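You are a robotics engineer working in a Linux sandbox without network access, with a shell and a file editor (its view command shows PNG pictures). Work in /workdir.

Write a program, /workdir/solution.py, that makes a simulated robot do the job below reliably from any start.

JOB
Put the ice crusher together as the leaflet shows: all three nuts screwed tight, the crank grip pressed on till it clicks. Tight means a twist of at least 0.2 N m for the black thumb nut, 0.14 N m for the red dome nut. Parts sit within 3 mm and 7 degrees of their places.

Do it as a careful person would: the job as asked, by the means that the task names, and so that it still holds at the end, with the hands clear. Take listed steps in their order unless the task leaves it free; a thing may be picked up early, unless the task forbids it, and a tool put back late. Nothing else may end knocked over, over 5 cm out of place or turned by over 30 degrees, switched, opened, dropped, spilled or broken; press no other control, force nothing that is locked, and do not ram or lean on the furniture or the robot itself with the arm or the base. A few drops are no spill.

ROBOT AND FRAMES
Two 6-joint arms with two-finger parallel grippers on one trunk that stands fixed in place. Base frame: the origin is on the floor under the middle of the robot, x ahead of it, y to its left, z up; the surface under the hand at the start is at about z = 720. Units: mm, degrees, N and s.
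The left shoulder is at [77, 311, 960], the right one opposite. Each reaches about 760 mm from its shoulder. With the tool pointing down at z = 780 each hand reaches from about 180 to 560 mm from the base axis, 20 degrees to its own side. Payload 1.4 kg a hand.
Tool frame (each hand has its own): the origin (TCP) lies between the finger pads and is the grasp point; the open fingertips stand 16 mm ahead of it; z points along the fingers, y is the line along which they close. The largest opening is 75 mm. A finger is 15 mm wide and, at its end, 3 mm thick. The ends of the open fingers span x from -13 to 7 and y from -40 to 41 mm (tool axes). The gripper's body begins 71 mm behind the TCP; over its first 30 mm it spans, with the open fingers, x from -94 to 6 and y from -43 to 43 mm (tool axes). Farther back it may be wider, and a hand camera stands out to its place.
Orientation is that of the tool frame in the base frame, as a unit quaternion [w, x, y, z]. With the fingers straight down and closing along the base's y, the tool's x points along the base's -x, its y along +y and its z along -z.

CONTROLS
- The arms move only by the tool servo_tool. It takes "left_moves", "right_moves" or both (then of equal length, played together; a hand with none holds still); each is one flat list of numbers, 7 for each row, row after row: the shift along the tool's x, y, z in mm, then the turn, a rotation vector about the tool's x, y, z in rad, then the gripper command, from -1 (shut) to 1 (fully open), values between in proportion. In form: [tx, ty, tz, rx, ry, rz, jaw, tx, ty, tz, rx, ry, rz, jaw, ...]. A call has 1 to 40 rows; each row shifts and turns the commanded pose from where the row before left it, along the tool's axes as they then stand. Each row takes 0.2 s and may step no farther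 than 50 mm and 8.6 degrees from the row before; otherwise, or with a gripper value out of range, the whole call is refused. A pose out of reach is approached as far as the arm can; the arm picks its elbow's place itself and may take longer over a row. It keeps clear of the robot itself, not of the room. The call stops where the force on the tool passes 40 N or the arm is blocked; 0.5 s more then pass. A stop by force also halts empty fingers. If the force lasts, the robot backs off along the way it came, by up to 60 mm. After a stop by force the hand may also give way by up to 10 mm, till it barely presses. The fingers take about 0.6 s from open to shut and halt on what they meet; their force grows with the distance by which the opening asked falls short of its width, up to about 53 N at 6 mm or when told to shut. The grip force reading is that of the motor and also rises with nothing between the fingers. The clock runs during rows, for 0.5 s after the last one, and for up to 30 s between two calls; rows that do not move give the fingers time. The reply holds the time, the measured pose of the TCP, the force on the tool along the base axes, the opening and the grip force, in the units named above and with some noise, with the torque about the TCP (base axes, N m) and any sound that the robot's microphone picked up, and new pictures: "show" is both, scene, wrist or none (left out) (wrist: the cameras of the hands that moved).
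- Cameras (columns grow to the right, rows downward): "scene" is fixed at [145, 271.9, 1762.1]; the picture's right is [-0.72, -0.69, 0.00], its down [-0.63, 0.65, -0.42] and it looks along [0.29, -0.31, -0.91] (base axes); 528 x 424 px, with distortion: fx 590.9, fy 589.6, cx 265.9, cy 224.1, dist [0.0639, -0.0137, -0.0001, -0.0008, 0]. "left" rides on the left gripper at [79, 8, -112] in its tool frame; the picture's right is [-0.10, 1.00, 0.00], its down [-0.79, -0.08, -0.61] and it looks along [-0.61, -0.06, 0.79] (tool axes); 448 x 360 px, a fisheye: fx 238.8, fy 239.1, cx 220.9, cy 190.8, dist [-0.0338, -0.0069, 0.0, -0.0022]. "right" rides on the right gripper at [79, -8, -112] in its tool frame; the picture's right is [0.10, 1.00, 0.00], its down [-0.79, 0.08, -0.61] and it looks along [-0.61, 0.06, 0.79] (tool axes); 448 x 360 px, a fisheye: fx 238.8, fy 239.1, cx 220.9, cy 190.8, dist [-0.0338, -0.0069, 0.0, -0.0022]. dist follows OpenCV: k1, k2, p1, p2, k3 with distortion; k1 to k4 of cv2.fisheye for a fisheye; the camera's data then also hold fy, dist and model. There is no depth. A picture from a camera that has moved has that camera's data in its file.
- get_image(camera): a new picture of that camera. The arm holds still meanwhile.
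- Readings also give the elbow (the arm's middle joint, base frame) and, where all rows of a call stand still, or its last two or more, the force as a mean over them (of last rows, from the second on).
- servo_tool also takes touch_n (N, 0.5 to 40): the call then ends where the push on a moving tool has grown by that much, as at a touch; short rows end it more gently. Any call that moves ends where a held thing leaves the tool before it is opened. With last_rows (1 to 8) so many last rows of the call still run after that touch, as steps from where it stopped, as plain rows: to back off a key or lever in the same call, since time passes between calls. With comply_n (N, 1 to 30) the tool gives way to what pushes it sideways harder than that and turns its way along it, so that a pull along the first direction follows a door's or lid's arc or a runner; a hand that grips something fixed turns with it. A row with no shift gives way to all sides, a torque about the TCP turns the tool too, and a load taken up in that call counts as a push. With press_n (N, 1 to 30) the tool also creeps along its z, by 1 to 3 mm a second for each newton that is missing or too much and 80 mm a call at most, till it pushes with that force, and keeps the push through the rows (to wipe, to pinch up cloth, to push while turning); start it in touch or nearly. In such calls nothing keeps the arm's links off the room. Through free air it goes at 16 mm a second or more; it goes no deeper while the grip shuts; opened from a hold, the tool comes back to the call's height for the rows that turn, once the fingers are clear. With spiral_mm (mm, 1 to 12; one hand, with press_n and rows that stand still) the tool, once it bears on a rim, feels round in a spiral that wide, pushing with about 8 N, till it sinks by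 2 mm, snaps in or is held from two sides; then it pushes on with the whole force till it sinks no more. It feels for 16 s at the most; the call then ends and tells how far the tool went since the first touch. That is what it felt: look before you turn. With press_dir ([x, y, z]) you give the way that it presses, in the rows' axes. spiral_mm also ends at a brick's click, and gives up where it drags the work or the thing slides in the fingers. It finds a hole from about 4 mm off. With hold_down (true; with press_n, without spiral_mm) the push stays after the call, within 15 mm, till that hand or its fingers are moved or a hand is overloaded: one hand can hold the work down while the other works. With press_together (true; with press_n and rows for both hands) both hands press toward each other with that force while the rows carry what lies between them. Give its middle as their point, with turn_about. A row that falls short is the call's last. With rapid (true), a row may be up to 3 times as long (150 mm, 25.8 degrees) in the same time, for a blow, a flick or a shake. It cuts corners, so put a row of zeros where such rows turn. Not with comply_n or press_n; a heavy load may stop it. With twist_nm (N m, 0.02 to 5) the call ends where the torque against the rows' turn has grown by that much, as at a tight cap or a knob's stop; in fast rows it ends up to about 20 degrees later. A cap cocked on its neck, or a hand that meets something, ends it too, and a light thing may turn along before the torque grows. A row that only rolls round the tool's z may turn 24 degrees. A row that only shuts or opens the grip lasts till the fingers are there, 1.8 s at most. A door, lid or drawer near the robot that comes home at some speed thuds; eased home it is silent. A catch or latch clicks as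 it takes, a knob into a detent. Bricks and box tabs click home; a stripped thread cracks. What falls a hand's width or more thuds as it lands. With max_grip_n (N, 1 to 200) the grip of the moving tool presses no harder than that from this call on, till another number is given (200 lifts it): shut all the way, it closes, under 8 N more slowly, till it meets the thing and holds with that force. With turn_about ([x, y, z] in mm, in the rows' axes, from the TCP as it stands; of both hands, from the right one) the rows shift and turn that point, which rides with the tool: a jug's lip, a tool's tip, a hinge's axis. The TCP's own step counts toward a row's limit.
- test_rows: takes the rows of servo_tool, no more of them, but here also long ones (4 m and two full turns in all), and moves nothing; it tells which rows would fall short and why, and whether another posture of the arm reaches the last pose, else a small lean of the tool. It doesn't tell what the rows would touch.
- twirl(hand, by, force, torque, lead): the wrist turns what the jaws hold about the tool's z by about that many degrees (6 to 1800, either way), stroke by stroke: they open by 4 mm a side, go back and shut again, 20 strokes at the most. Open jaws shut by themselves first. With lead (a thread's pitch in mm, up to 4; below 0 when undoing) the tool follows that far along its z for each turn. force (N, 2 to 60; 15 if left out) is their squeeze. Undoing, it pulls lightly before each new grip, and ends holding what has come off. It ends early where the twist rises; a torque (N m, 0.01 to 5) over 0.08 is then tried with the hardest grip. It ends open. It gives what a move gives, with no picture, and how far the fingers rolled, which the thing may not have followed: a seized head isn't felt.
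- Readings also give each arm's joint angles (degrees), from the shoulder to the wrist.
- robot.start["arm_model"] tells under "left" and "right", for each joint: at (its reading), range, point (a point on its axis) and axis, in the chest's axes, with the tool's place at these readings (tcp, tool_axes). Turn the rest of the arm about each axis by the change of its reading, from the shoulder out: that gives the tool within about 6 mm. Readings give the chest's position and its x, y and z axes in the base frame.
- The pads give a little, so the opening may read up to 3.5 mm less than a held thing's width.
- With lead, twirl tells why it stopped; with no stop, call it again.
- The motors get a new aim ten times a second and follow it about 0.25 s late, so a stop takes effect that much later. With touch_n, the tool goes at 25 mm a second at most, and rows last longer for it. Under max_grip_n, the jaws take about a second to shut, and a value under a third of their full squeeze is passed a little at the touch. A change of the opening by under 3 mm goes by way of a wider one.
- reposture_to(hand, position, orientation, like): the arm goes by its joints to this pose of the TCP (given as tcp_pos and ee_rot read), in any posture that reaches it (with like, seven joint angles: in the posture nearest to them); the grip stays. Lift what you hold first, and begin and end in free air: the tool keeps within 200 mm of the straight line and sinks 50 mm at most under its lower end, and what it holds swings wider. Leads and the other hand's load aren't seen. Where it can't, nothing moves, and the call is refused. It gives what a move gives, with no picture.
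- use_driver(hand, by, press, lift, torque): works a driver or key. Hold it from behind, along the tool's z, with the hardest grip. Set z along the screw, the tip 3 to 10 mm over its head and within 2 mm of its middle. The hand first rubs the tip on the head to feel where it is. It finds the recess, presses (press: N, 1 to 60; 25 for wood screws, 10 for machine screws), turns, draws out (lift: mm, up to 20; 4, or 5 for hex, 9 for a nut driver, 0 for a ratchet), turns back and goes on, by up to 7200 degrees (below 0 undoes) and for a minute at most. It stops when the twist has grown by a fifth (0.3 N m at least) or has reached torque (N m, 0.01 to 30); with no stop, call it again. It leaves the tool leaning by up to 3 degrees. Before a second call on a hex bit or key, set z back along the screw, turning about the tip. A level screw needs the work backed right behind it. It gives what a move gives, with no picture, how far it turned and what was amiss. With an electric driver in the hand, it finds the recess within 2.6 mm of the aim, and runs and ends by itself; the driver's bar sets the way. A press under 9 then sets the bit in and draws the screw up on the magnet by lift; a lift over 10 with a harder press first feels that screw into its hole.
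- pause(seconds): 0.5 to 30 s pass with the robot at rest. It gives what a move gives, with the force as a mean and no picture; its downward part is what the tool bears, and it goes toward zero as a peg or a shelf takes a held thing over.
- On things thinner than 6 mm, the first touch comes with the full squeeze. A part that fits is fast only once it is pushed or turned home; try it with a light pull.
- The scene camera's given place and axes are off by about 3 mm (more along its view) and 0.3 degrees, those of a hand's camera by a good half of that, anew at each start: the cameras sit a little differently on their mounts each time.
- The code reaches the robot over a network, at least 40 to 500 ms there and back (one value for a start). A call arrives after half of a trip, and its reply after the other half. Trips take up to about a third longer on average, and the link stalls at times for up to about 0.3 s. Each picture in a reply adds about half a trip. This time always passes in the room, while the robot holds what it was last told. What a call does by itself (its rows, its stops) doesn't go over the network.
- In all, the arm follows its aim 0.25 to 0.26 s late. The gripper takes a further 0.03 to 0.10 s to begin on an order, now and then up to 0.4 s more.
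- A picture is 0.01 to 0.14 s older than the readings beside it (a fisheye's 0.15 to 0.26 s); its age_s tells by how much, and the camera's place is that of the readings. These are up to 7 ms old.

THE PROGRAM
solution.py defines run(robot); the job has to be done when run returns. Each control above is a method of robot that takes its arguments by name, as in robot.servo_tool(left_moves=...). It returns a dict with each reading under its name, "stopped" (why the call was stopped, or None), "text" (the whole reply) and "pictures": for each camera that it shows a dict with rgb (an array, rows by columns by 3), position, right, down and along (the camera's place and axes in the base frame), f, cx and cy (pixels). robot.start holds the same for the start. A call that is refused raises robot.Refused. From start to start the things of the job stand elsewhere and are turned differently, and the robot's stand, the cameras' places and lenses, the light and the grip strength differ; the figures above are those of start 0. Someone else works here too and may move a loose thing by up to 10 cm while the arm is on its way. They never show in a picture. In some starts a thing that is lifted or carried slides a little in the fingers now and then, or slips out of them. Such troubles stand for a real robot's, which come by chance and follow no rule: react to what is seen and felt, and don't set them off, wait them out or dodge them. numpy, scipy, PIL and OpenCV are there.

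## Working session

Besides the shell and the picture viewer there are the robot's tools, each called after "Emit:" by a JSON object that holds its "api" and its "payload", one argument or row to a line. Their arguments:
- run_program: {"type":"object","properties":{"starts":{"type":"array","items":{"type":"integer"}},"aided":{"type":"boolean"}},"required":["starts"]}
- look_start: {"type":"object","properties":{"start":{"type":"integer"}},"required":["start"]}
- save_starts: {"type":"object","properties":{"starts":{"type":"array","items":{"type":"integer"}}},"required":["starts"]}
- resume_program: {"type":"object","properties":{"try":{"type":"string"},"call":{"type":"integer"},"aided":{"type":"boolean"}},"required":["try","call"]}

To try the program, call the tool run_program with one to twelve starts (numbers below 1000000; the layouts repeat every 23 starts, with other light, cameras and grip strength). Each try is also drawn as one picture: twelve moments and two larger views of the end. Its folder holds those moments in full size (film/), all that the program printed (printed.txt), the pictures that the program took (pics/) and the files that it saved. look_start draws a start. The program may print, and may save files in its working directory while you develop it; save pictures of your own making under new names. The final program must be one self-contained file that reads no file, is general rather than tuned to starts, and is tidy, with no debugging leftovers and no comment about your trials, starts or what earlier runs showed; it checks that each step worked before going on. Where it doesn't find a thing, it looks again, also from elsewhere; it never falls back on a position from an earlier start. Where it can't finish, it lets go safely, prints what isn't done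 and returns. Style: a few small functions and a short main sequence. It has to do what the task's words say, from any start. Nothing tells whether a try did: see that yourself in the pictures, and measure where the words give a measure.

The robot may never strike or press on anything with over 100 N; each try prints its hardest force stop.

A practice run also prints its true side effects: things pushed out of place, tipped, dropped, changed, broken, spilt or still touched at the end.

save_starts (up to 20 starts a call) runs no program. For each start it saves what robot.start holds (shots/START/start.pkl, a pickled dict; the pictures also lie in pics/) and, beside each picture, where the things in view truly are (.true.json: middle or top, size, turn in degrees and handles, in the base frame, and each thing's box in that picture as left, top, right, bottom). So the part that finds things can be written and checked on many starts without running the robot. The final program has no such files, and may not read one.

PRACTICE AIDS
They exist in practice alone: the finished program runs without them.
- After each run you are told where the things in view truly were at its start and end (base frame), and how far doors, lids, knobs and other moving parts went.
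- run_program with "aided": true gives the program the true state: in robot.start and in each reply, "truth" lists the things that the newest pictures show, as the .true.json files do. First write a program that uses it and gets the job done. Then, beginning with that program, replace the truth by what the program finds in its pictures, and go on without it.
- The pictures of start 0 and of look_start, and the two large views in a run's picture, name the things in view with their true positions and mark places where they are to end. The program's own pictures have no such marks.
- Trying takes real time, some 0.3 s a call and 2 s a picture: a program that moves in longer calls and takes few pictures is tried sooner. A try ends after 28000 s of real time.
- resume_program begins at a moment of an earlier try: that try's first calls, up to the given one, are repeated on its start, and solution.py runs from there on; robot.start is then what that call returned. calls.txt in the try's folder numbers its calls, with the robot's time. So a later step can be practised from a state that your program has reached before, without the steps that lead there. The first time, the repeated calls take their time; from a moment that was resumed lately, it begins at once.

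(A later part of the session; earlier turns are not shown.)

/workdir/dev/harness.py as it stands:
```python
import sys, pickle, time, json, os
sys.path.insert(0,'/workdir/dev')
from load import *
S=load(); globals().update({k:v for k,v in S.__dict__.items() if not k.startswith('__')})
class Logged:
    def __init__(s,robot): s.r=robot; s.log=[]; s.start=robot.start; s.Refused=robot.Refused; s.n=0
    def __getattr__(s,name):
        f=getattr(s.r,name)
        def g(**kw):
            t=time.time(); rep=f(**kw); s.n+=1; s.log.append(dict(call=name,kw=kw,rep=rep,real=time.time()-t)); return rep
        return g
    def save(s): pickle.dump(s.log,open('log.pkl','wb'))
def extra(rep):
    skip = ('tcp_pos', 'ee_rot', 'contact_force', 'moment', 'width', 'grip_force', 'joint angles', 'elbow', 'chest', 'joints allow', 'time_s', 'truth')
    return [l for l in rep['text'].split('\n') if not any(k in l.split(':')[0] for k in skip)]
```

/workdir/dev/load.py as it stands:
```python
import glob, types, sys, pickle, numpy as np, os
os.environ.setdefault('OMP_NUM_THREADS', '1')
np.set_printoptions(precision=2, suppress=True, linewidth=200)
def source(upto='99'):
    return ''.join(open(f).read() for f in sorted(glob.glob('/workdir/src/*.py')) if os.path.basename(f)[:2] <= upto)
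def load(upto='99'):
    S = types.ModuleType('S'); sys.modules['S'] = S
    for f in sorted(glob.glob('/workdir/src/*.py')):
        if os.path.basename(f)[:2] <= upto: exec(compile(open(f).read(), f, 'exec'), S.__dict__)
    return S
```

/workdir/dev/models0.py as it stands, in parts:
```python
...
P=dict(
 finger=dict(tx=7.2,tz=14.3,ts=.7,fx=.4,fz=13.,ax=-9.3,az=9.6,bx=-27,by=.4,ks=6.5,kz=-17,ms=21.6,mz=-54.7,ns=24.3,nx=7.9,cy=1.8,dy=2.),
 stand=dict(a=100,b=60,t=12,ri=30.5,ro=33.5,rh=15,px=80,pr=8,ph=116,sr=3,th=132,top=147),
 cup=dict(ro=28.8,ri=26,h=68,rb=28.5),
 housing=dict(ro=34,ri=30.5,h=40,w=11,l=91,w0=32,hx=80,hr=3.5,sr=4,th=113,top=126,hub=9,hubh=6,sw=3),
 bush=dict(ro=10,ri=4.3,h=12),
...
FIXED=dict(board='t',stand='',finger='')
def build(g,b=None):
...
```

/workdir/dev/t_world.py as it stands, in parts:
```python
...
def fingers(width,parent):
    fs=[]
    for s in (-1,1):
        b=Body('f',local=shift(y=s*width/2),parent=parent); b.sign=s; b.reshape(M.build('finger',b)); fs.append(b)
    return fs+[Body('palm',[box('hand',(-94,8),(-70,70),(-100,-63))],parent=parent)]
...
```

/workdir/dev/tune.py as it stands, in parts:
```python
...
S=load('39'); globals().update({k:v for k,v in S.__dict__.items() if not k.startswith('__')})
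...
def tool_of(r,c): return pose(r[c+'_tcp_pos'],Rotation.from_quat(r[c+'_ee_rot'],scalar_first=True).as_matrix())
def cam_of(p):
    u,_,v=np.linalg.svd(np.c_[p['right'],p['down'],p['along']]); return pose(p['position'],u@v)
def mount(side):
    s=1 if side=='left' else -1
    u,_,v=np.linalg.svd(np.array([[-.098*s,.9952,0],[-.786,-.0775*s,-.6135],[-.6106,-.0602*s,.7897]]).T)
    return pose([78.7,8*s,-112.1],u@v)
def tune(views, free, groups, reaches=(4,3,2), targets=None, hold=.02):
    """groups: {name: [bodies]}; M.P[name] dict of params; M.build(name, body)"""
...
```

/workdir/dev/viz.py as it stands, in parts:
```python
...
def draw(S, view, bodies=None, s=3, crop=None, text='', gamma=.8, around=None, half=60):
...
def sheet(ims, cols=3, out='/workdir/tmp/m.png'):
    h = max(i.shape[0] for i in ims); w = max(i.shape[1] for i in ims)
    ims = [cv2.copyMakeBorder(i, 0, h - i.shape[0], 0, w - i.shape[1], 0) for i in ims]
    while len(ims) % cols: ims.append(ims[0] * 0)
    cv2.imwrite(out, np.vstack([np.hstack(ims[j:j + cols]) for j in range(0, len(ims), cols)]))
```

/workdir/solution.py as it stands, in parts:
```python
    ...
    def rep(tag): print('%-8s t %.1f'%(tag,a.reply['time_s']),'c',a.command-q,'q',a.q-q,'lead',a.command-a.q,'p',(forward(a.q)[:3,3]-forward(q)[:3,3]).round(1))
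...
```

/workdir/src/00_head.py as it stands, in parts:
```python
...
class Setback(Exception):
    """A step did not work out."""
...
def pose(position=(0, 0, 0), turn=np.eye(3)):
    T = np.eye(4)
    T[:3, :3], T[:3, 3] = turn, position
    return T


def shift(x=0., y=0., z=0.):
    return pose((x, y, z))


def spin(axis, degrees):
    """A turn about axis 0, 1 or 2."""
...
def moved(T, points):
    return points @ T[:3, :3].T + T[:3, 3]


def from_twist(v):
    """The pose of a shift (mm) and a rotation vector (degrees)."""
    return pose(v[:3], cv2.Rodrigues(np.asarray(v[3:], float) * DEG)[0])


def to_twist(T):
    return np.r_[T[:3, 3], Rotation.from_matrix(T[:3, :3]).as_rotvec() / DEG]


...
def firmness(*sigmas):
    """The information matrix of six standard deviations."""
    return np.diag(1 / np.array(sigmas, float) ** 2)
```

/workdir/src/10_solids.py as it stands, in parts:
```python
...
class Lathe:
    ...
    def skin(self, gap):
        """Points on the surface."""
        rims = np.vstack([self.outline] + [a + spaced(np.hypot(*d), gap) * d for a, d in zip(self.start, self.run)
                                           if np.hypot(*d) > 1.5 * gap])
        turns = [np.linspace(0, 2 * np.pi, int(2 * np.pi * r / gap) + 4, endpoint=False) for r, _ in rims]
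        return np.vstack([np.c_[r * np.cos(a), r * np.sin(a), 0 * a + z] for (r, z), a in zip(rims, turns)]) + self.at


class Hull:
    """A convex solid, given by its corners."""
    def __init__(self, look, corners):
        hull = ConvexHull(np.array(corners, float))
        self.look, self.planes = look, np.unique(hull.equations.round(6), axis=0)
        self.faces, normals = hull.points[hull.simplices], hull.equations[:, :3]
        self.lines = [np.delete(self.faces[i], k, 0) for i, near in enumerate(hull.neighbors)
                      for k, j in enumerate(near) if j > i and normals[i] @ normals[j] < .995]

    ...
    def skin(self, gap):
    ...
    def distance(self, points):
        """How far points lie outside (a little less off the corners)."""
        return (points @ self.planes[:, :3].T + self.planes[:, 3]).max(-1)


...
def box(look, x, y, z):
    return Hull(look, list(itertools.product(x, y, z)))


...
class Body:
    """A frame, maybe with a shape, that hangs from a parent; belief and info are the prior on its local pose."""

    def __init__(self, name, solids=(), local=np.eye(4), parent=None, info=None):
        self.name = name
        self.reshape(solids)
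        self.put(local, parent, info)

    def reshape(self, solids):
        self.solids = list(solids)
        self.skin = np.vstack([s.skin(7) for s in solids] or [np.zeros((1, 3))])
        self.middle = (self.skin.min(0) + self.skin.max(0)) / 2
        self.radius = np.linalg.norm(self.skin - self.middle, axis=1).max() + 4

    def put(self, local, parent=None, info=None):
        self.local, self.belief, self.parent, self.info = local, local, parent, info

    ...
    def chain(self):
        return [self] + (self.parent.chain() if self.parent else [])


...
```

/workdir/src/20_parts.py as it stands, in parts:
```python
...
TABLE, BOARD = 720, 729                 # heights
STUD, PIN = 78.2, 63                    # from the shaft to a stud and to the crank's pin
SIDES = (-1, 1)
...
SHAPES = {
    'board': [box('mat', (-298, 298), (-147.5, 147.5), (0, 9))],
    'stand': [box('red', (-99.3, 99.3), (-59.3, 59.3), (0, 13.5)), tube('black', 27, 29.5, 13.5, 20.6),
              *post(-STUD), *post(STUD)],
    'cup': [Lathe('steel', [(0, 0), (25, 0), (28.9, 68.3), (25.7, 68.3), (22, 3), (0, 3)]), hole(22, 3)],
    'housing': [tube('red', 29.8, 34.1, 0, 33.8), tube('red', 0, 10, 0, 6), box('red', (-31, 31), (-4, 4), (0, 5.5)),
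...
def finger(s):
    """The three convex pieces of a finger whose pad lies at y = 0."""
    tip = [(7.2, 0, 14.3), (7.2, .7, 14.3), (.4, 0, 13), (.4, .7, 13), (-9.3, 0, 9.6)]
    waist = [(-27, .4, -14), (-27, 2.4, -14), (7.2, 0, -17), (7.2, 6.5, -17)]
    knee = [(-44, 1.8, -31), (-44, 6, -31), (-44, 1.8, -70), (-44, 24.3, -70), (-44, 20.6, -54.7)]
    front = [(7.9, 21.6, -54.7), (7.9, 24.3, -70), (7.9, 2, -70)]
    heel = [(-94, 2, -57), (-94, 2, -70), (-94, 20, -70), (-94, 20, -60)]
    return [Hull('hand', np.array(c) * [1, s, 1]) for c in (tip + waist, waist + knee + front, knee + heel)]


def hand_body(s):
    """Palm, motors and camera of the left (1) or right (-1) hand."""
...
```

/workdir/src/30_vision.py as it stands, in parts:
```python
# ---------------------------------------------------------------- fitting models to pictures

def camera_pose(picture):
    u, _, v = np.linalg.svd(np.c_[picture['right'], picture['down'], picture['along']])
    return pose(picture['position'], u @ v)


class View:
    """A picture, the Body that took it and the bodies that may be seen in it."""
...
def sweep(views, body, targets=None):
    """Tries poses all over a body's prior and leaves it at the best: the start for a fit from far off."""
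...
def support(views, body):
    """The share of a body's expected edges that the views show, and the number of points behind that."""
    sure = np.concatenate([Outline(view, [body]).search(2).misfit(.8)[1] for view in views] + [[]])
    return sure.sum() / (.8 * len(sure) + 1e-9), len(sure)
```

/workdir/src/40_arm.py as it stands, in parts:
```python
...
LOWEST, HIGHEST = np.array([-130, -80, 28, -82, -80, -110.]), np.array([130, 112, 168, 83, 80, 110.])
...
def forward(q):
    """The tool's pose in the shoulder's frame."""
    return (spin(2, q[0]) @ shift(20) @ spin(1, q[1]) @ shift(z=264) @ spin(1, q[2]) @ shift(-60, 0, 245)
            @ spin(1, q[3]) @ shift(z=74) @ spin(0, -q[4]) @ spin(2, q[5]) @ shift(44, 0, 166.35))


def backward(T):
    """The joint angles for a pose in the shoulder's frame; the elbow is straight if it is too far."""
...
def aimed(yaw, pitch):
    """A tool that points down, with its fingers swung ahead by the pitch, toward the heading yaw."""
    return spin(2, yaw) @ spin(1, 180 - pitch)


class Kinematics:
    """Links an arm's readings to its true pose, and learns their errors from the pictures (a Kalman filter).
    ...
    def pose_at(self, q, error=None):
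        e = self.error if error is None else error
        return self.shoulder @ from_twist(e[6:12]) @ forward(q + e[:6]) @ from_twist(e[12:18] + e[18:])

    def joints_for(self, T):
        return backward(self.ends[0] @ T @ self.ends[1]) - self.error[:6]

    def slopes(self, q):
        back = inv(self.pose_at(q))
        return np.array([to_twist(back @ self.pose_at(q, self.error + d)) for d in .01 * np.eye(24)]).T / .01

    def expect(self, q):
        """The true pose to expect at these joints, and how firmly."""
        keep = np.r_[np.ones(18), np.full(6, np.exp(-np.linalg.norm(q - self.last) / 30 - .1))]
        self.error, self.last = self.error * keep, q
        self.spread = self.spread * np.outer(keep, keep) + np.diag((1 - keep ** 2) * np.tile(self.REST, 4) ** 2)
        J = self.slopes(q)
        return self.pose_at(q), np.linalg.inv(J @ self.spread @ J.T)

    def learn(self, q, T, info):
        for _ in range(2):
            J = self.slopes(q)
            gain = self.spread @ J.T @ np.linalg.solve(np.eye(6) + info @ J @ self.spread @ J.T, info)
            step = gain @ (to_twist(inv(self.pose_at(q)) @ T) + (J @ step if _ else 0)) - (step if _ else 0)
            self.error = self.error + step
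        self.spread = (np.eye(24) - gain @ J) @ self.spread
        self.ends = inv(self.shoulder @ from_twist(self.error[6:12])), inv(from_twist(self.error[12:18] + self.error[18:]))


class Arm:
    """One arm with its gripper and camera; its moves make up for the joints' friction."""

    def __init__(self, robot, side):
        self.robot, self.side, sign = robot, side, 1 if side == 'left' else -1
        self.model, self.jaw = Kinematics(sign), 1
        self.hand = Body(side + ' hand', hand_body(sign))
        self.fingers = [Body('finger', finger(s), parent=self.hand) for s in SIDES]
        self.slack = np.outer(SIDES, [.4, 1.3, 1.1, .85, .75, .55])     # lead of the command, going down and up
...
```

Emit:
{"api": "run_program", "payload": {
  "starts": [0],
  "aided": true
}}

```text
start 0: the program ran to its end; ended at 156 s after 62 calls; force stops 0; side effects: none; picture: runs/007_start0/film.png
truly, at the start (base frame, mm): crusher stand middle [482.0, 14.0, 803.0], turned -90.0 degrees; steel catch cup middle [540.0, 184.0, 763.0], turned 3.0 degrees; red mill housing middle [467.0, 259.0, 792.0], turned 0.0 degrees; brass bush middle [618.0, 175.0, 726.0], turned -36.0 degrees; toothed ring middle [326.0, 73.0, 748.0], turned 4.0 degrees; toothed rotor middle [596.0, 11.0, 769.0], turned -100.0 degrees; white hopper middle [467.0, -231.0, 754.0], turned 0.0 degrees; blue hopper lid middle [347.0, -151.0, 741.0], turned 180.0 degrees; crank arm middle [263.0, -52.0, 738.0], turned 124.0 degrees; black thumb nut middle [333.0, -17.0, 736.0], turned -151.0 degrees; black thumb nut middle [427.0, 160.0, 736.0], turned 49.0 degrees; red dome nut middle [236.0, -173.0, 730.0], turned 64.0 degrees; black crank grip middle [587.0, 120.0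, 737.0], turned -174.0 degrees; crusher parts board middle [422.0, 14.0, 724.0], turned -90.0 degrees; teal t-shirt middle [490.0, 478.0, 734.0]; folded teal t-shirt middle [402.0, -485.0, 749.0], turned 1.0 degrees
truly, at the end (base frame, mm): crusher stand middle [482.0, 14.0, 803.0], turned -90.0 degrees; steel catch cup middle [540.0, 184.0, 763.0], turned 3.0 degrees; red mill housing middle [467.0, 259.0, 792.0], turned 0.0 degrees; brass bush middle [618.0, 175.0, 726.0], turned -36.0 degrees; toothed ring middle [326.0, 73.0, 748.0], turned 4.0 degrees; toothed rotor middle [596.0, 11.0, 769.0], turned -100.0 degrees; white hopper middle [467.0, -231.0, 754.0], turned 0.0 degrees; blue hopper lid middle [347.0, -151.0, 741.0], turned 180.0 degrees; crank arm middle [263.0, -52.0, 738.0], turned 124.0 degrees; black thumb nut middle [333.0, -17.0, 736.0], turned -151.0 degrees; black thumb nut middle [427.0, 160.0, 736.0], turned 49.0 degrees; red dome nut middle [236.0, -173.0, 730.0], turned 64.0 degrees; black crank grip middle [587.0, 120.0, 737.0], turned -174.0 degrees; crusher parts board middle [422.0, 14.0, 724.0], turned -90.0 degrees; leaflet middle [746.0, -70.0, 853.0], turned -91.0 degrees; teal t-shirt middle [490.0, 478.0, 734.0]
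```

```bash
cd /workdir; cat runs/007_start0/dev.txt | sed 's/ c \[[^]]*\]//'
```

```text
there    t 3.4 q [ 0.27  0.09  0.04 -0.27 -0.24  0.13] lead [ 0.13  1.21 -1.14 -0.58 -0.51 -0.68] p [-0.1  1.8 -0.6]
back     t 5.1 q [-0.87 -0.72 -2.15 -1.22 -1.2  -0.98] lead [-0.53 -1.58  0.05 -0.63 -0.55 -0.57] p [19.3 -2.1 19.4]
wind     t 8.5 q [-0.37 -0.58  0.39 -0.56 -0.56 -0.28] lead [0.27 1.38 0.21 0.91 0.81 0.33] p [ 3.3 -3.8  3.1]
up       t 9.9 q [-0.38 -0.17  0.36  0.19 -0.19 -0.35] lead [0.38 1.07 0.34 0.26 0.54 0.5 ] p [-0.1 -4.6 -0.8]
up       t 11.2 q [-0.35 -0.16  0.35  0.19 -0.2  -0.32] lead [0.45 1.16 0.45 0.36 0.65 0.57] p [-0.2 -4.4 -0.8]
up       t 12.6 q [-0.22  0.    0.46  0.22 -0.02 -0.26] lead [0.42 1.1  0.44 0.43 0.57 0.61] p [-1.7 -3.4 -2.7]
up       t 14.0 q [-0.13 -0.03  0.59  0.2   0.08 -0.15] lead [0.43 1.23 0.41 0.55 0.57 0.6 ] p [-2.7 -2.7 -3.1]
up       t 15.4 q [-0.04  0.02  0.62  0.21  0.14  0.21] lead [0.44 1.28 0.48 0.64 0.61 0.34] p [-3.5 -1.8 -3.7]
up       t 16.7 q [0.12 0.22 0.9  0.54 0.23 0.31] lead [0.38 1.18 0.3  0.41 0.62 0.34] p [-6.9 -1.9 -7.1]
up       t 18.1 q [0.2  0.26 0.79 0.69 0.36 0.3 ] lead [0.4  1.24 0.51 0.36 0.59 0.45] p [-7.5 -1.1 -7. ]
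up       t 19.4 q [0.24 0.33 0.81 0.75 0.65 0.29] lead [0.46 1.27 0.59 0.4  0.4  0.56] p [-8.5 -0.3 -7.7]
up       t 20.8 q [0.33 0.35 1.37 0.65 0.65 0.41] lead [0.47 1.35 0.13 0.6  0.5  0.54] p [-11.   -0.9 -10.7]
up       t 22.2 q [0.66 0.51 1.49 0.63 0.59 0.77] lead [0.24 1.29 0.11 0.72 0.66 0.28] p [-13.    1.2 -12.5]
up       t 23.5 q [0.72 0.54 1.41 0.78 0.6  0.82] lead [0.28 1.36 0.29 0.67 0.75 0.33] p [-13.5   1.5 -12.5]
up       t 24.9 q [0.69 0.56 1.46 0.82 1.   0.88] lead [0.41 1.44 0.34 0.73 0.45 0.37] p [-14.4   2.1 -12.9]
up       t 26.2 q [0.74 0.82 1.43 1.22 0.95 0.95] lead [0.46 1.28 0.47 0.43 0.6  0.4 ] p [-16.1   1.4 -15.1]
up       t 27.6 q [0.94 0.75 1.85 1.08 0.95 1.15] lead [0.36 1.45 0.15 0.67 0.7  0.3 ] p [-18.3   2.1 -16.6]
wind     t 30.9 q [ 0.43  0.57  0.58 -0.06  0.44  0.4 ] lead [-0.33 -1.37 -1.18 -0.29 -0.69 -0.45] p [-5.4  2.8 -7.6]
down     t 32.3 q [ 0.35  0.58 -0.03 -0.05  0.41  0.28] lead [-0.35 -1.48 -0.67 -0.4  -0.76 -0.43] p [-2.4  3.6 -4.4]
down     t 33.6 q [ 0.35  0.57 -0.11 -0.03  0.27  0.25] lead [-0.45 -1.57 -0.69 -0.52 -0.72 -0.5 ] p [-1.9  3.4 -3.9]
down     t 35.0 q [ 0.1   0.37 -0.24 -0.35  0.37  0.21] lead [-0.3  -1.47 -0.66 -0.3  -0.92 -0.56] p [ 0.9  2.9 -1.3]
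down     t 36.4 q [ 0.08  0.18 -0.24 -0.43  0.12 -0.13] lead [-0.38 -1.38 -0.76 -0.32 -0.77 -0.32] p [1.9 2.2 0.3]
down     t 37.7 q [ 0.06  0.25 -0.42 -0.28  0.02 -0.17] lead [-0.46 -1.55 -0.68 -0.57 -0.77 -0.38] p [2.3 1.9 0.6]
down     t 39.0 q [-0.14 -0.12 -0.4  -0.75 -0.07 -0.2 ] lead [-0.36 -1.28 -0.8  -0.2  -0.78 -0.45] p [5.2 1.3 4. ]
down     t 40.4 q [-0.34 -0.19 -0.33 -0.87 -0.04 -0.28] lead [-0.26 -1.31 -0.97 -0.18 -0.91 -0.47] p [6.2 0.  4.3]
down     t 41.8 q [-0.34 -0.14 -0.51 -0.71 -0.15 -0.31] lead [-0.36 -1.46 -0.89 -0.44 -0.9  -0.54] p [ 6.5 -0.2  4.7]
down     t 43.2 q [-0.39 -0.15 -0.94 -0.86 -0.64 -0.54] lead [-0.41 -1.55 -0.56 -0.39 -0.51 -0.41] p [ 9.8 -0.6  7.4]
down     t 44.5 q [-0.42 -0.11 -1.06 -0.75 -0.73 -0.6 ] lead [-0.48 -1.69 -0.54 -0.6  -0.52 -0.45] p [10.2 -1.1  7.6]
dither2  t 51.8 q [ 0.01  0.02 -0.07 -0.28  0.02  0.04] lead [-0.01 -0.02  0.07  0.28 -0.02 -0.04] p [1.2 0.9 0.5]
dither2  t 59.1 q [-0.05  0.1   0.49 -0.22  0.16 -0.06] lead [ 0.05 -0.1  -0.49  0.22 -0.16  0.06] p [-1.4 -0.8 -3.2]
dither2  t 66.6 q [-0.07  0.07  0.17 -0.36  0.12 -0.01] lead [ 0.07 -0.07 -0.17  0.36 -0.12  0.01] p [ 0.6  0.1 -1.1]
dither2  t 73.7 q [-0.05  0.01 -0.15 -0.25  0.18 -0.13] lead [ 0.05 -0.01  0.15  0.25 -0.18  0.13] p [1.5 0.9 1. ]
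dither2  t 81.0 q [-0.11  0.16  0.63 -0.69  0.23 -0.14] lead [ 0.11 -0.16 -0.63  0.69 -0.23  0.14] p [-0.2 -0.5 -3.9]
dither2  t 88.3 q [-0.06  0.17  0.26 -0.33  0.21 -0.09] lead [ 0.06 -0.17 -0.26  0.33 -0.21  0.09] p [-0.1 -0.  -2.4]
dither1  t 95.6 q [-0.1   0.22  0.43 -0.44  0.28 -0.23] lead [ 0.1  -0.22 -0.43  0.44 -0.28  0.23] p [-0.4 -0.4 -3.6]
dither1  t 102.5 q [-0.22  0.32  0.09 -0.21  0.31 -0.23] lead [ 0.22 -0.32 -0.09  0.21 -0.31  0.23] p [ 0.6 -0.9 -2.8]
dither1  t 109.4 q [-0.12  0.41  0.34 -0.16  0.28 -0.21] lead [ 0.12 -0.41 -0.34  0.16 -0.28  0.21] p [-1.1 -1.  -4.9]
dither1  t 116.1 q [-0.23  0.05  0.27 -0.33  0.25 -0.26] lead [ 0.23 -0.05 -0.27  0.33 -0.25  0.26] p [ 0.7 -1.2 -1.5]
dither1  t 122.8 q [-0.17  0.32  0.25 -0.37  0.32 -0.3 ] lead [ 0.17 -0.32 -0.25  0.37 -0.32  0.3 ] p [ 0.3 -0.7 -3.5]
dither1  t 129.7 q [-0.19  0.24  0.33 -0.32  0.16 -0.09] lead [ 0.19 -0.24 -0.33  0.32 -0.16  0.09] p [ 0.1 -1.3 -3.4]
ramp     t 135.1 q [-0.12  0.53  0.55  0.24  0.27 -0.18] lead [0.52 0.77 0.55 0.61 0.48 0.73] p [-3.5 -2.5 -7.4]
ramp     t 140.4 q [-0.2   0.25  0.67  0.1   0.4  -0.01] lead [0.6  1.05 0.43 0.75 0.35 0.56] p [-3.2 -2.5 -5.7]
ramp     t 145.7 q [-0.3   0.32  0.87 -0.16  0.44 -0.1 ] lead [0.7  0.98 0.23 1.01 0.31 0.65] p [-2.8 -3.1 -7. ]
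ramp     t 150.8 q [-0.11  0.42  0.48  0.12  0.36  0.08] lead [0.51 0.88 0.62 0.73 0.39 0.47] p [-3.  -1.5 -6.1]
ramp     t 156.3 q [-0.19  0.51  0.63  0.26  0.39  0.03] lead [0.59 0.79 0.47 0.59 0.36 0.52] p [-3.9 -2.8 -7.7]
```

```bash
cd /workdir; sed -n '1,4p;35p' runs/007_start0/calls.txt | cut -c1-400; python3 - <<'E'
import pickle
L=pickle.load(open('/workdir/runs/007_start0/log.pkl','rb')); print(L[3]['rep']['text'][:1500]); print(L[3]['kw'])
E
```

```text
1 3.4 s servo_tool
2 5.1 s servo_tool
3 8.5 s servo_tool
4 9.9 s servo_tool
35 67.9 s servo_tool
time_s: 9.9
left_tcp_pos: [259.2, 465.9, 1014.6]
left_ee_rot: [0.001, -0.004, 1.0, 0.003]
left_contact_force: [-0.3, -0.2, -0.3]
left_mean force: [-0.15, -0.08, -0.05]
left_moment: [0.01, 0.01, -0.03]
left_width: 74.9
left_grip_force: 0.0
left_joint angles: [-34.3, 5.1, 0.0, 91.4, 83.3, 90.2, -33.7]
left_elbow: [95.6, 324.1, 1222.9]
right_tcp_pos: [469.9, -64.6, 899.2]
right_ee_rot: [0.209, -0.211, 0.954, 0.043]
right_contact_force: [-2.5, -2.4, 0.3]
right_mean force: [-1.9, -2.01, 1.38]
right_moment: [-0.05, -0.09, 0.02]
right_width: 75.1
right_grip_force: 0.0
right_joint angles: [30.3, 33.2, 0.0, 80.9, 41.4, 92.7, 4.9]
right_elbow: [202.5, -217.5, 1182.4]
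right joints allow a turn about the tool's z of: [110.0, -120.0]
chest position: [-0.1, 0.0, 960.0]
chest axes: [[1.0, 0.0, 0.0], [0.0, 1.0, 0.0], [0.0, 0.0, 1.0]]
{'right_moves': [1.6058086194215093, 1.07563794649284, 0.8416707896396645, -0.0019410009823134578, 0.005374580589648588, -5.297789908912413e-05, 1.0, 0.0, -7.105427357601002e-15, -2.842170943040401e-14, 0.0, 0.0, 0.0, 1.0, 0.0, -7.105427357601002e-15, -2.842170943040401e-14, 0.0, 0.0, 0.0, 1.0]}
```

```bash
cd /workdir/dev; cat > t_drift.py <<'E'
from harness import *
L=pickle.load(open('/workdir/runs/007_start0/log.pkl','rb'))
st=pickle.load(open('/workdir/shots/0/start.pkl','rb'))
def T_of(r): return pose(np.array(r['right_tcp_pos'])-[60,-300,960],Rotation.from_quat(np.roll(r['right_ee_rot'],-1)).as_matrix())
def sim(f):
    T=T_of(st); out=[]
    for l in L:
        for r in np.reshape(l['kw']['right_moves'],(-1,7)): T=T@f(r)
        out.append(backward(T))
    return np.array(out)
R=lambda r:from_twist(np.r_[0,0,0,r[3:6]/DEG])
base=sim(lambda r:shift(*r[:3])@R(r))
for n,f in dict(turnfirst=lambda r:R(r)@shift(*r[:3]),half=lambda r:R(r/2)@shift(*r[:3])@R(r/2),round13=lambda r:shift(*r[:3].round(1))@R(r.round(3)),round24=lambda r:shift(*r[:3].round(2))@R(r.round(4)),round33=lambda r:shift(*r[:3].round(3))@R(r.round(3))).items():
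    d=sim(f)-base; print(n,d[27],d[39],d[51],d[-1])
for i in (35,47,51,61): print(base[i]-backward(T_of(L[i]['rep'])))
E
python3 t_drift.py
```

```text
turnfirst [ 1.21 -1.41 -0.29  1.76 -0.6   1.05] [ 14.19 -49.04  23.5   26.75  -5.86  12.99] [141.96 -12.52 -66.65 125.57 -10.65 144.99] [146.27  -9.96 -67.75 118.5   -8.75 148.35]
half [ 0.6  -0.69 -0.18  0.9  -0.29  0.52] [  4.69 -27.23  20.21   7.27  -1.97   4.27] [ 24.72 -57.49  15.63  44.85  -9.95  22.85] [ 33.17 -61.37  15.38  50.14 -11.4   31.47]
round13 [-0.05 -0.44  0.86 -0.77  0.09  0.11] [-0.24  0.3  -0.13 -0.12  0.61 -0.08] [-0.4   1.39 -1.89  1.69  1.12 -1.18] [-0.22  2.23 -3.47  3.33  0.56 -0.71]
round24 [ 0.    0.   -0.    0.01 -0.02  0.03] [ 0.04 -0.02  0.02 -0.   -0.12  0.04] [ 0.03 -0.05  0.07 -0.04 -0.15 -0.02] [ 0.02 -0.09  0.16 -0.11 -0.14 -0.04]
round33 [-0.06 -0.42  0.73 -0.66  0.1   0.1 ] [-0.21  0.01 -0.04  0.07  0.6  -0.05] [-0.28  1.13 -2.08  2.15  1.06 -1.07] [-0.12  1.84 -3.43  3.69  0.52 -0.62]
[ 0.05 -0.01  0.15  0.25 -0.18  0.13]
[ 0.23 -0.05 -0.27  0.33 -0.25  0.26]
[ 0.19 -0.24 -0.33  0.32 -0.16  0.09]
[0.59 0.79 0.47 0.59 0.36 0.52]
```

```bash
cd /workdir/dev; cat > t_mount.py <<'E'
from harness import *
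import viz
from tune import mount
class R: pass
out={'left':[],'right':[]}
for s in range(40):
    r=R(); r.start=pickle.load(open(f'/workdir/shots/{s}/start.pkl','rb'))
    for side in out:
        a=Arm(r,side); given=to_twist(inv(mount(side))@a.camera.local)
        palm=Body('palm',[box('hand',(-94,8),(-70,70),(-100,-63))],parent=a.hand)
        a.camera.put(mount(side),a.hand,firmness(1.7,1.7,1.7,.01,.01,.01))
        v=View(r.start['pictures'][side],a.camera,a.fingers+[palm])
        I=fit([v],[a.camera],a.fingers,(6,3,2))
        out[side].append(np.r_[given,a.camera.local[:3,3]-mount(side)[:3,3],support([v],a.fingers[0])[0],support([v],a.fingers[1])[0]])
for side,o in out.items():
    o=np.array(o); print(side,'mean',o.mean(0),'\n sd',o.std(0)); print(o[[0,23,1,24,2,25]])
print(np.sqrt(np.diag(np.linalg.inv(I[:3,:3]))),r.start['pictures']['left']['right'],r.start['pictures']['left']['position'])
E
python3 t_mount.py
```

```text
left mean [-0.22 -0.03 -0.45  0.09  0.03 -0.04 -0.35  0.09 -2.83  0.58  0.55] 
 sd [0.58 0.46 0.37 0.07 0.06 0.07 1.47 0.91 1.51 0.13 0.15]
[[-0.16  0.57 -0.08  0.06 -0.   -0.1   0.9   0.3  -2.86  0.36  0.63]
 [ 0.16  0.59  0.16  0.01  0.01 -0.03  0.17 -0.56 -4.72  0.48  0.36]
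 [ 0.2  -0.49 -0.7   0.05  0.03  0.03  0.1   1.46 -2.8   0.44  0.76]
 [ 0.68 -0.37 -0.93  0.07  0.02  0.06 -1.25 -0.02 -2.43  0.46  0.37]
 [ 0.63  0.25 -0.23  0.06 -0.   -0.03 -0.15 -0.28 -5.61  0.58  0.55]
 [-1.03  0.07 -0.76  0.12  0.04  0.02 -0.66 -0.74 -3.25  0.59  0.46]]
right mean [ 0.25  0.32 -0.69  0.08 -0.    0.03 -0.18  0.78 -2.74  0.6   0.54] 
 sd [0.54 0.52 0.41 0.07 0.07 0.07 1.44 0.82 1.47 0.13 0.13]
[[-0.57 -0.31 -1.03 -0.04  0.01  0.09  0.28  0.94 -1.44  0.57  0.52]
 [-0.42 -0.12 -0.93  0.1  -0.02 -0.05  0.26  1.01 -4.73  0.65  0.46]
 [ 0.36  0.93 -0.22  0.08 -0.02  0.17  1.79  1.46 -5.85  0.78  0.55]
 [ 0.1   1.34 -0.12  0.07 -0.02  0.09  1.1   0.44 -0.24  0.69  0.5 ]
 [-0.44  0.76 -0.4  -0.01  0.03  0.12  0.6   2.31 -2.53  0.62  0.56]
 [ 0.91  0.06 -1.05  0.05  0.07  0.12  1.03 -0.02 -1.88  0.45  0.47]]
[0.09 0.24 0.49] [ 0.11  0.99 -0.01] [ 228.8  138.3 1067.3]
```

```bash
cd /workdir/dev; cat > t_finger2.py <<'E'
from tune import *
S.LOOKS['wood']=((130,125,120),(150,150,150))
views=[];F=[];cams=[]
for n in range(0,40):
    r=pickle.load(open(f'/workdir/shots/{n}/start.pkl','rb'))
    for c in ('left','right'):
        cam=Body(c,local=inv(tool_of(r,c))@cam_of(r['pictures'][c]),info=firmness(1.,1.,1.,.01,.01,.01)); cams.append(cam)
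        fs=[]
        for s in (-1,1):
            b=Body('f',local=shift(y=s*r[c+'_width']/2)); b.sign=s; b.reshape(M.build('finger',b)); fs.append(b)
        palm=Body('palm',[box('hand',(-94,8),(-70,70),(-100,-63))]); F+=fs
        views.append(View(r['pictures'][c],cam,fs+[palm]))
M.FIXED['finger']='cy dy ns by'
for k in 'tz fz az kz mz'.split(): M.P['finger'][k]+=2
for b in F: b.reshape(M.build('finger',b))
for it in range(3):
    for v in views: fit([v],[v.camera],v.bodies[:2],(4,2))
    d=np.array([c.local[:3,3]-c.belief[:3,3] for c in cams]); print(d[0::2].mean(0),d[1::2].mean(0),d.std(0))
    for c in cams: c.local=shift(*-d.mean(0))@c.local
    tune(views,[],dict(finger=F),(3,2),F,hold=.5)
g=np.array([c.belief[:3,3]-mount(c.name)[:3,3] for c in cams]); print([np.corrcoef(g[:,k],d[:,k])[0,1] for k in range(3)],g.mean(0),g.std(0))
viz.sheet([viz.draw(S,v,v.bodies[:2],2.6,(70,140,370,300)) for v in (views[0],views[11],views[24],views[37])],2)
E
python3 t_finger2.py
```

```text
[-0.56  0.18 -1.3 ] [-0.12  0.55 -0.93] [1.58 1.03 1.22]
finger tx=7.0(0.1) tz=14.2(0.2) ts=1.8(0.1) fx=0.3(0.3) fz=15.6(0.2) ax=-8.7(0.2) az=11.7(0.2) bx=-28.6(0.1) ks=7.3(0.1) kz=-13.8(0.2) ms=21.1(0.1) mz=-52.3(0.2) nx=8.7(0.1)
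[-0.18  0.18 -0.34] [0.15 0.58 0.09] [1.67 1.05 1.3 ]
finger tx=6.9(0.1) tz=13.7(0.2) ts=2.2(0.1) fx=0.3(0.3) fz=15.7(0.2) ax=-8.3(0.2) az=11.8(0.2) bx=-28.7(0.1) ks=7.2(0.1) kz=-13.1(0.2) ms=21.1(0.1) mz=-51.9(0.2) nx=8.7(0.1)
[-0.12  0.19 -0.39] [0.22 0.57 0.05] [1.67 1.04 1.32]
finger tx=6.8(0.1) tz=13.7(0.2) ts=2.3(0.1) fx=0.4(0.3) fz=15.8(0.2) ax=-8.0(0.2) az=12.0(0.2) bx=-28.7(0.1) ks=7.2(0.1) kz=-12.8(0.2) ms=21.0(0.1) mz=-51.6(0.2) nx=8.7(0.1)
[np.float64(-0.5433316431210249), np.float64(-0.42580899110807013), np.float64(-0.2940266565500963)] [ 0.25  0.02 -0.54] [0.6  0.61 0.26]
```

View /workdir/tmp/m.png

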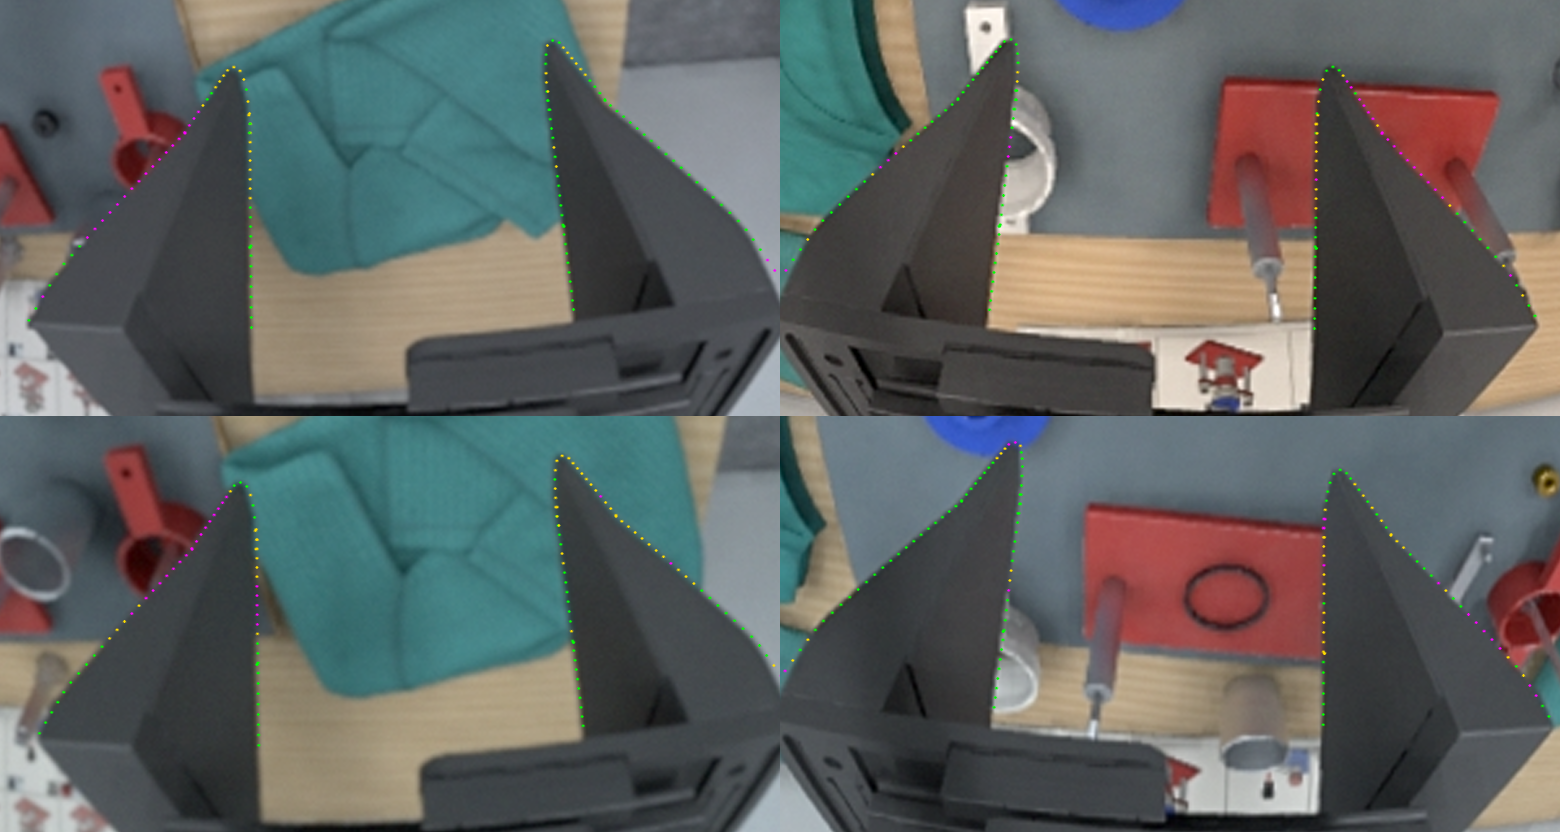

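```bash
cd /workdir; python3 - <<'E'
s=open('src/20_parts.py').read()
a=s.index("    tip = [(7.2"); b=s.index("    return [Hull('hand', np.array(c) * [1, s, 1])")
s=s[:a]+'''    tip = [(6.8, 0, 13.7), (6.8, 2.3, 13.7), (.4, 0, 15.8), (.4, 2.3, 15.8), (-8, 0, 12)]
    waist = [(-28.7, .4, -14), (-28.7, 2.4, -14), (6.8, 0, -12.8), (6.8, 7.2, -12.8)]
    knee = [(-44, 1.8, -31), (-44, 6, -31), (-44, 1.8, -70), (-44, 24.3, -70), (-44, 20, -51.6)]
    front = [(8.7, 21, -51.6), (8.7, 24.3, -70), (8.7, 2, -70)]
    heel = [(-94, 2, -57), (-94, 2, -70), (-94, 20, -70), (-94, 20, -60)]
'''+s[b:]
open('src/20_parts.py','w').write(s)
s=open('src/10_solids.py').read()
s=s.replace("self.skin = np.vstack([s.skin(7) for s in solids] or [np.zeros((1, 3))])","self.skin = np.vstack([s.skin(gap) for s in solids] or [np.zeros((1, 3))])")
s=s.replace('''    def __init__(self, name, solids=(), local=np.eye(4), parent=None, info=None):
        self.name = name
        self.reshape(solids)
        self.put(local, parent, info)

    def reshape(self, solids):''','''    def __init__(self, name, solids=(), local=np.eye(4), parent=None, info=None, gap=4):
        self.name = name
        self.reshape(solids, gap)
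        self.put(local, parent, info)

    def reshape(self, solids, gap=7):''')
s=s.replace('''        self.look, self.planes = look, np.unique(hull.equations.round(6), axis=0)
''','''        self.look, self.planes = look, np.unique(hull.equations.round(6), axis=0)
        self.corners = hull.points[hull.vertices]
''')
open('src/10_solids.py','w').write(s)
s=open('src/40_arm.py').read()
a=s.index("    def learn(self"); b=s.index("class Arm:")
s=s[:a]+'''    def learn(self, q, T, gained):
        """Takes in the best guess of the true pose at these joints, and the information that a picture added."""
        J = self.slopes(q)
        cross = self.spread @ J.T
        for _ in range(2):
            self.error = self.error + cross @ np.linalg.solve(J @ cross, to_twist(inv(self.pose_at(q)) @ T))
        self.spread = self.spread - cross @ np.linalg.solve(np.eye(6) + gained @ J @ cross, gained) @ cross.T
        self.ends = inv(self.shoulder @ from_twist(self.error[6:12])), inv(from_twist(self.error[12:18] + self.error[18:]))


class Arm:
    """One arm with its gripper and camera; its moves make up for the joints' friction."""

    def __init__(self, robot, side):
        self.robot, self.side, self.sign = robot, side, 1 if side == 'left' else -1
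        self.model, self.jaw, self.load = Kinematics(self.sign), 1, None
        self.hand, self.hulls = Body('hand'), hand_body(self.sign)
        self.palm = Body('palm', [box('hand', (-94, 8), (-70, 70), (-100, -63))], parent=self.hand, gap=30)
        self.fingers = [Body('finger', finger(s), parent=self.hand, gap=30) for s in SIDES]
        self.slack = np.outer(SIDES, [.35, 1.3, .75, .6, .65, .5])      # lead of the command, going down and up
        self.read(robot.start)
        mount = inv(self.model.shoulder @ forward(self.q)) @ camera_pose(robot.start['pictures'][side])
        self.camera = Body('camera', local=mount, parent=self.hand, info=firmness(1.5, 1.5, 1.5, .01, .01, .01))
        self.command, self.mount = self.q, mount

    def read(self, reply):
        turn = Rotation.from_quat(np.roll(reply[self.side + '_ee_rot'], -1)).as_matrix()
        self.q = backward(inv(self.model.shoulder) @ pose(reply[self.side + '_tcp_pos'], turn))
        self.reply, self.force, self.width = reply, np.array(reply[self.side + '_contact_force']), reply[self.side + '_width']
        self.hand.put(self.model.pose_at(self.q))
        for s, body in zip(SIDES, self.fingers):
            body.local = shift(y=s * self.width / 2)

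    def rows(self, commands):
        """The rows that take the commanded pose through these joint angles."""
        rows, here = [], forward(self.command)
        for there in map(forward, commands):
            step = to_twist(inv(here) @ there)
            count = int(max(np.linalg.norm(step[:3]) / 49, np.linalg.norm(step[3:]) / 8.5)) + 1
            for k in range(count):
                back = from_twist(step * -k / count)[:3, :3]
                rows.append([*back @ step[:3] / count, *step[3:] * DEG / count, self.jaw])
            here = there
        return np.array(rows)

    def send(self, commands, **options):
        rows = self.rows(commands)
        for k in range(0, len(rows), 40):
            self.read(self.robot.servo_tool(**{self.side + '_moves': rows[k:k + 40].ravel().tolist()}, **options))
            cut = self.reply['stopped'] or 'out of reach' in self.reply['text']
            if cut:
                break
        self.command = self.q if cut else commands[-1]
        return not cut

    def follow(self, path, rest=2, **options):
        """Moves through joint angles, one row each, with the command ahead of each joint by its friction."""
        commands, way, at, start, lead = [], np.zeros(6), self.q, self.q, self.command - self.q
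        for q in path:
            moves = abs(q - at) > .08
            way, at = np.where(moves, np.sign(q - at), way), np.where(moves, q, at)
            commands.append(at + np.where(way > 0, self.slack[1], np.where(way < 0, self.slack[0], lead)))
        done = self.send(commands + commands[-1:] * rest, **options)
        if done and rest:
            for row, going in enumerate((way < 0, way > 0)):
                sure = going & (abs(self.q - start) > .15)
                self.slack[row] += .3 * sure * np.clip(self.command - self.q - self.slack[row], -.8, .8)
        return done

    def line(self, T, pace=20):
        """Joint angles along the straight way to a pose, so many mm a row."""
        here = self.hand.T
        step = to_twist(inv(here) @ T)
        count = int(max(np.linalg.norm(step[:3]) / pace, np.linalg.norm(step[3:]) / 7)) + 1
        return [self.model.joints_for(here @ from_twist(step * k / count)) for k in range(1, count + 1)]

    def go(self, T, pace=20, **options):
        return self.follow(self.line(T, pace), **options)

    def jacobian(self, point):
        """How a point that rides with the hand moves with each joint."""
        own = moved(inv(self.hand.T), point)
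        return np.array([moved(self.model.pose_at(self.q + d), own) - point for d in .1 * np.eye(6)]).T / .1

    def nudge(self, point, by, joints):
        """Shifts a point of the hand by these joints alone; the others stay stuck, which spares their jerks."""
        step = np.zeros(6)
        step[joints] = np.linalg.lstsq(self.jacobian(point)[:len(by), joints], by, rcond=None)[0]
        return self.follow([self.q + step])

    def open_to(self, width, force=200):
        self.jaw = float(np.clip(width / 37.5 - 1, -1, 1))
        self.send([self.command], max_grip_n=force)


'''
open('src/40_arm.py','w').write(s)
E
cat > src/50_bench.py <<'E'
# ---------------------------------------------------------------- what stands on the table

FLAT = firmness(2, 2, .05, .05, .05, 1)
PITCHES = (0, 15, 30, 42, 52)
FINGERTIP = np.array([(7, 0, 14.5), (0, 0, 16), (-9, 0, 12), (-28, 0, -14)])

# How each part is pinched: its width there, the pinch's distance from its axis, and heights for the fingertips.
PINCHES = {'cup': (57, 0, (48,)), 'housing': (8, 0, (62, 78)), 'bush': (20, 0, (2.5,)), 'ring': (59, 0, (26,)),
           'rotor': (19, 0, (42, 58)), 'hopper': (4, 41, (38,)), 'lid': (33.5, 0, (11,)), 'crank': (24.4, 0, (2.5,)),
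           'nut': (25, 0, (3.5,)), 'dome': (24.4, 0, (3.5,)), 'grip': (22, 0, (16,)), 'stand': (18, STUD, (85,))}


def pinches(kind):
    """The hand's possible poses in the part's frame, each with its pitch."""
    _, aside, tips = PINCHES[kind]
    for tip, pitch, turn, s in itertools.product(tips, PITCHES, range(0, 360, 15), SIDES if aside else (1,)):
        drop = -moved(aimed(0, pitch), FINGERTIP)[:, 2].min()
        yield spin(2, turn) @ shift(-1.5 - pitch / 20, s * aside, tip + drop) @ aimed(0, pitch), pitch


class Room:
    """The obstacles, as points, and how far a hand stays from them."""

    def __init__(self, bench, without=()):
        self.to_board = inv(bench.board.T)
        bodies = [b for b in bench.parts + bench.furniture if b not in without and not bench.holder(b)]
        self.points = np.vstack([moved(b.T, b.skin) for b in bodies])
        self.few = self.points[np.unique((self.points / 9).round(), axis=0, return_index=True)[1]]

    def ground(self, points):
        x, y, _ = abs(moved(self.to_board, points)).T
        return np.where((x < 303) & (y < 153), BOARD, TABLE)

    def gap(self, hulls, T, limit, rough=False):
        """The least distance, up to a limit, between anything and these (hull, offset) pairs of a hand at T."""
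        corners = moved(T, np.vstack([hull.corners + offset for hull, offset in hulls]))
        points = self.few if rough else self.points
        points = points[points[:, 2] > corners[:, 2].min() - limit]
        points = moved(inv(T), points[((points > corners.min(0) - limit) & (points < corners.max(0) + limit)).all(1)])
        return min(limit, (corners[:, 2] - self.ground(corners)).min() + 3,
                   *(hull.distance(points - offset).min(initial=limit) for hull, offset in hulls))


def hand_hulls(arm, width):
    hulls = [(hull, np.zeros(3)) for hull in arm.hulls]
    return hulls + [(hull, np.array([0, s * width / 2, 0])) for s, f in zip(SIDES, arm.fingers) for hull in f.solids]


class Bench:
    """The robot and all that it knows of the table."""

    def __init__(self, robot):
        self.robot, self.arms = robot, [Arm(robot, side) for side in ('left', 'right')]
        self.board = Body('board', SHAPES['board'], gap=50)
        self.parts, self.random = [], np.random.default_rng(0)
        leaflet = Hull('paper', [(x, y, z) for x in (-135, 305) for y, z in ((235, 0), (370, 270), (420, 270), (420, 0))])
        self.furniture = [Body('leaflet', [leaflet], parent=self.board, gap=12),
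                          Body('trunk', [box('hand', (0, 125), (-200, 200), (700, 1000))], gap=12)]

    def holder(self, body):
        return next((arm for arm in self.arms if arm.hand in body.chain()), None)

    def look(self, arm, *subjects):
        """Takes a picture; measures the hand's pose from the things around it, and the subjects' poses too."""
        picture = self.robot.get_image(camera=arm.side)['pictures'][arm.side]
        arm.q = backward(inv(arm.model.shoulder) @ camera_pose(picture) @ inv(arm.mount))
        expected, firm = arm.model.expect(arm.q)
        arm.hand.put(expected, None, firm)
        things = [self.board] + self.parts
        view = View(picture, arm.camera, things + arm.fingers + [arm.palm])
        marks = [b for b in things if not self.holder(b) and not set(b.chain()) & set(subjects)]
        sweep([view], arm.hand, marks)
        fit([view], [arm.hand], marks, (6, 3))
        for body in subjects:
            sweep([view], body, [b for b in things if body in b.chain()])
        gained = fit([view], [arm.hand, *subjects], things, (4, 2))
        arm.model.learn(arm.q, arm.hand.local, gained[:6, :6] / 4)
        return view

    def travel(self, arm, T):
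        """Takes the hand to a pose by a way that keeps clear of everything."""
        room, hulls = Room(self), hand_hulls(arm, arm.width)
        if arm.load:
            hulls.append((Hull('hand', moved(inv(arm.hand.T) @ arm.load.T, arm.load.skin[::5])), np.zeros(3)))
        start, goal = arm.q, arm.model.joints_for(T)
        ends = [(q, room.gap(hulls, arm.model.pose_at(q), 25, True)) for q in (start, goal)]

        def free(q):
            wanted = min(25, *(gap - 2 + 1.5 * abs(q - end).max() for end, gap in ends))
            return room.gap(hulls, arm.model.pose_at(q), 25, True) >= wanted

        for attempt in range(400):
            size = min(attempt / 40, 1) ** .5
            lift = self.random.uniform([-12, -40, -20, -25, -15, -30], [12, -5, 30, 25, 15, 30], (2, 6)) * size
            vias = np.clip([start + lift[0], goal + lift[1]], LOWEST, HIGHEST)
            stops = [start, *(vias if attempt else []), goal]
            if all(map(free, self.random.permutation(along(stops, 2)))):
                return arm.follow(along(stops, 6), rest=3)
        raise Setback(f'no free way for the {arm.side} hand')


def along(stops, pace):
    """Joint angles along a broken line, at most so many degrees apart."""
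    return np.vstack([np.linspace(a, b, int(abs((b - a) * [1.2, 1.2, 1.2, 1, 1, .8]).max() / pace) + 2)[1:]
                      for a, b in zip(stops, stops[1:])])


E
cat >> dev/harness.py <<'E'
import viz
NAMES={'crusher stand':'stand','steel catch cup':'cup','red mill housing':'housing','brass bush':'bush','toothed ring':'ring','toothed rotor':'rotor','white hopper':'hopper','blue hopper lid':'lid','crank arm':'crank','black thumb nut':'nut','red dome nut':'dome','black crank grip':'grip','crusher parts board':'board'}
MID=dict(stand=73.5,cup=34,housing=63,bush=6,ring=19.5,rotor=49,hopper=25,lid=12,crank=11,nut=7.5,dome=10,grip=17,board=4.5)
def truth_of(n):
    out=[]
    for k in range(n%23,40,23):
        for c in ('scene','left','right'):
            for t in json.load(open(f'/workdir/shots/{k}/pics/000_{c}.true.json'))['things']:
                if t['name'] in NAMES and not any(o['name']==t['name'] and np.allclose(o['centre'],t['centre'],atol=3) for o in out): out.append(t)
    return out
def true_pose(t):
    g=NAMES[t['name']]; return shift(*t['centre'])@spin(2,t['yaw'])@shift(-28.5*(g=='crank'),0,-MID[g])
def from_truth(bench,n=0):
    for t in truth_of(n):
        g=NAMES[t['name']]; T=true_pose(t); T[2,3]=720 if abs(T[2,3]-720)<2 else 729 if abs(T[2,3]-729)<2 else T[2,3]
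        if g=='crank' and n==0: T=pickle.load(open('/workdir/tmp/hands0.pkl','rb'))['crank']
        if g=='board': bench.board.put(T,None,FLAT)
        else: bench.parts.append(Body(g,SHAPES[g],T,None,FLAT))
def part(bench,name,k=0): return [p for p in bench.parts if p.name==name][k]
def checkpoint(bench,name,**more):
    r=bench.robot
    for o in [bench]+bench.arms: o.robot=None
    pickle.dump((bench,more),open(f'ck_{name}.pkl','wb'))
    for o in [bench]+bench.arms: o.robot=r
    print('CHECKPOINT',name,'call',r.n)
def restore(robot,run,name):
    bench,more=pickle.load(open(f'/workdir/runs/{run}/ck_{name}.pkl','rb'))
    for o in [bench]+bench.arms: o.robot=robot
    return bench
def snap(view,name,bodies=None):
    os.makedirs('ov',exist_ok=True); cv2.imwrite(f'ov/{name}.png',viz.draw(S,view,bodies,2,text=name))
def begin(robot,n=0):
    import builtins; f=open('dev.txt','w',1); sys.stdout=f; r=Logged(robot); r.n=n; return r
def tell(a,tag):
    print('%-10s t %.1f'%(tag,a.reply['time_s']),'p',a.hand.T[:3,3].round(1),'lead',(a.command-a.q).round(1),'F',a.force,'w',a.width,a.reply[a.side+'_grip_force'],a.reply['stopped'] or '',*extra(a.reply))
def truth_rel(rep,*names):
    T=rep.get('truth') or []
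    for t in T:
        if NAMES.get(t['name']) in names: print('   truth',NAMES[t['name']],t['centre'],'yaw',t['yaw'],'tilt',t['tilt'],t['foot_top_z'])
E
```

```text
(no output)
```

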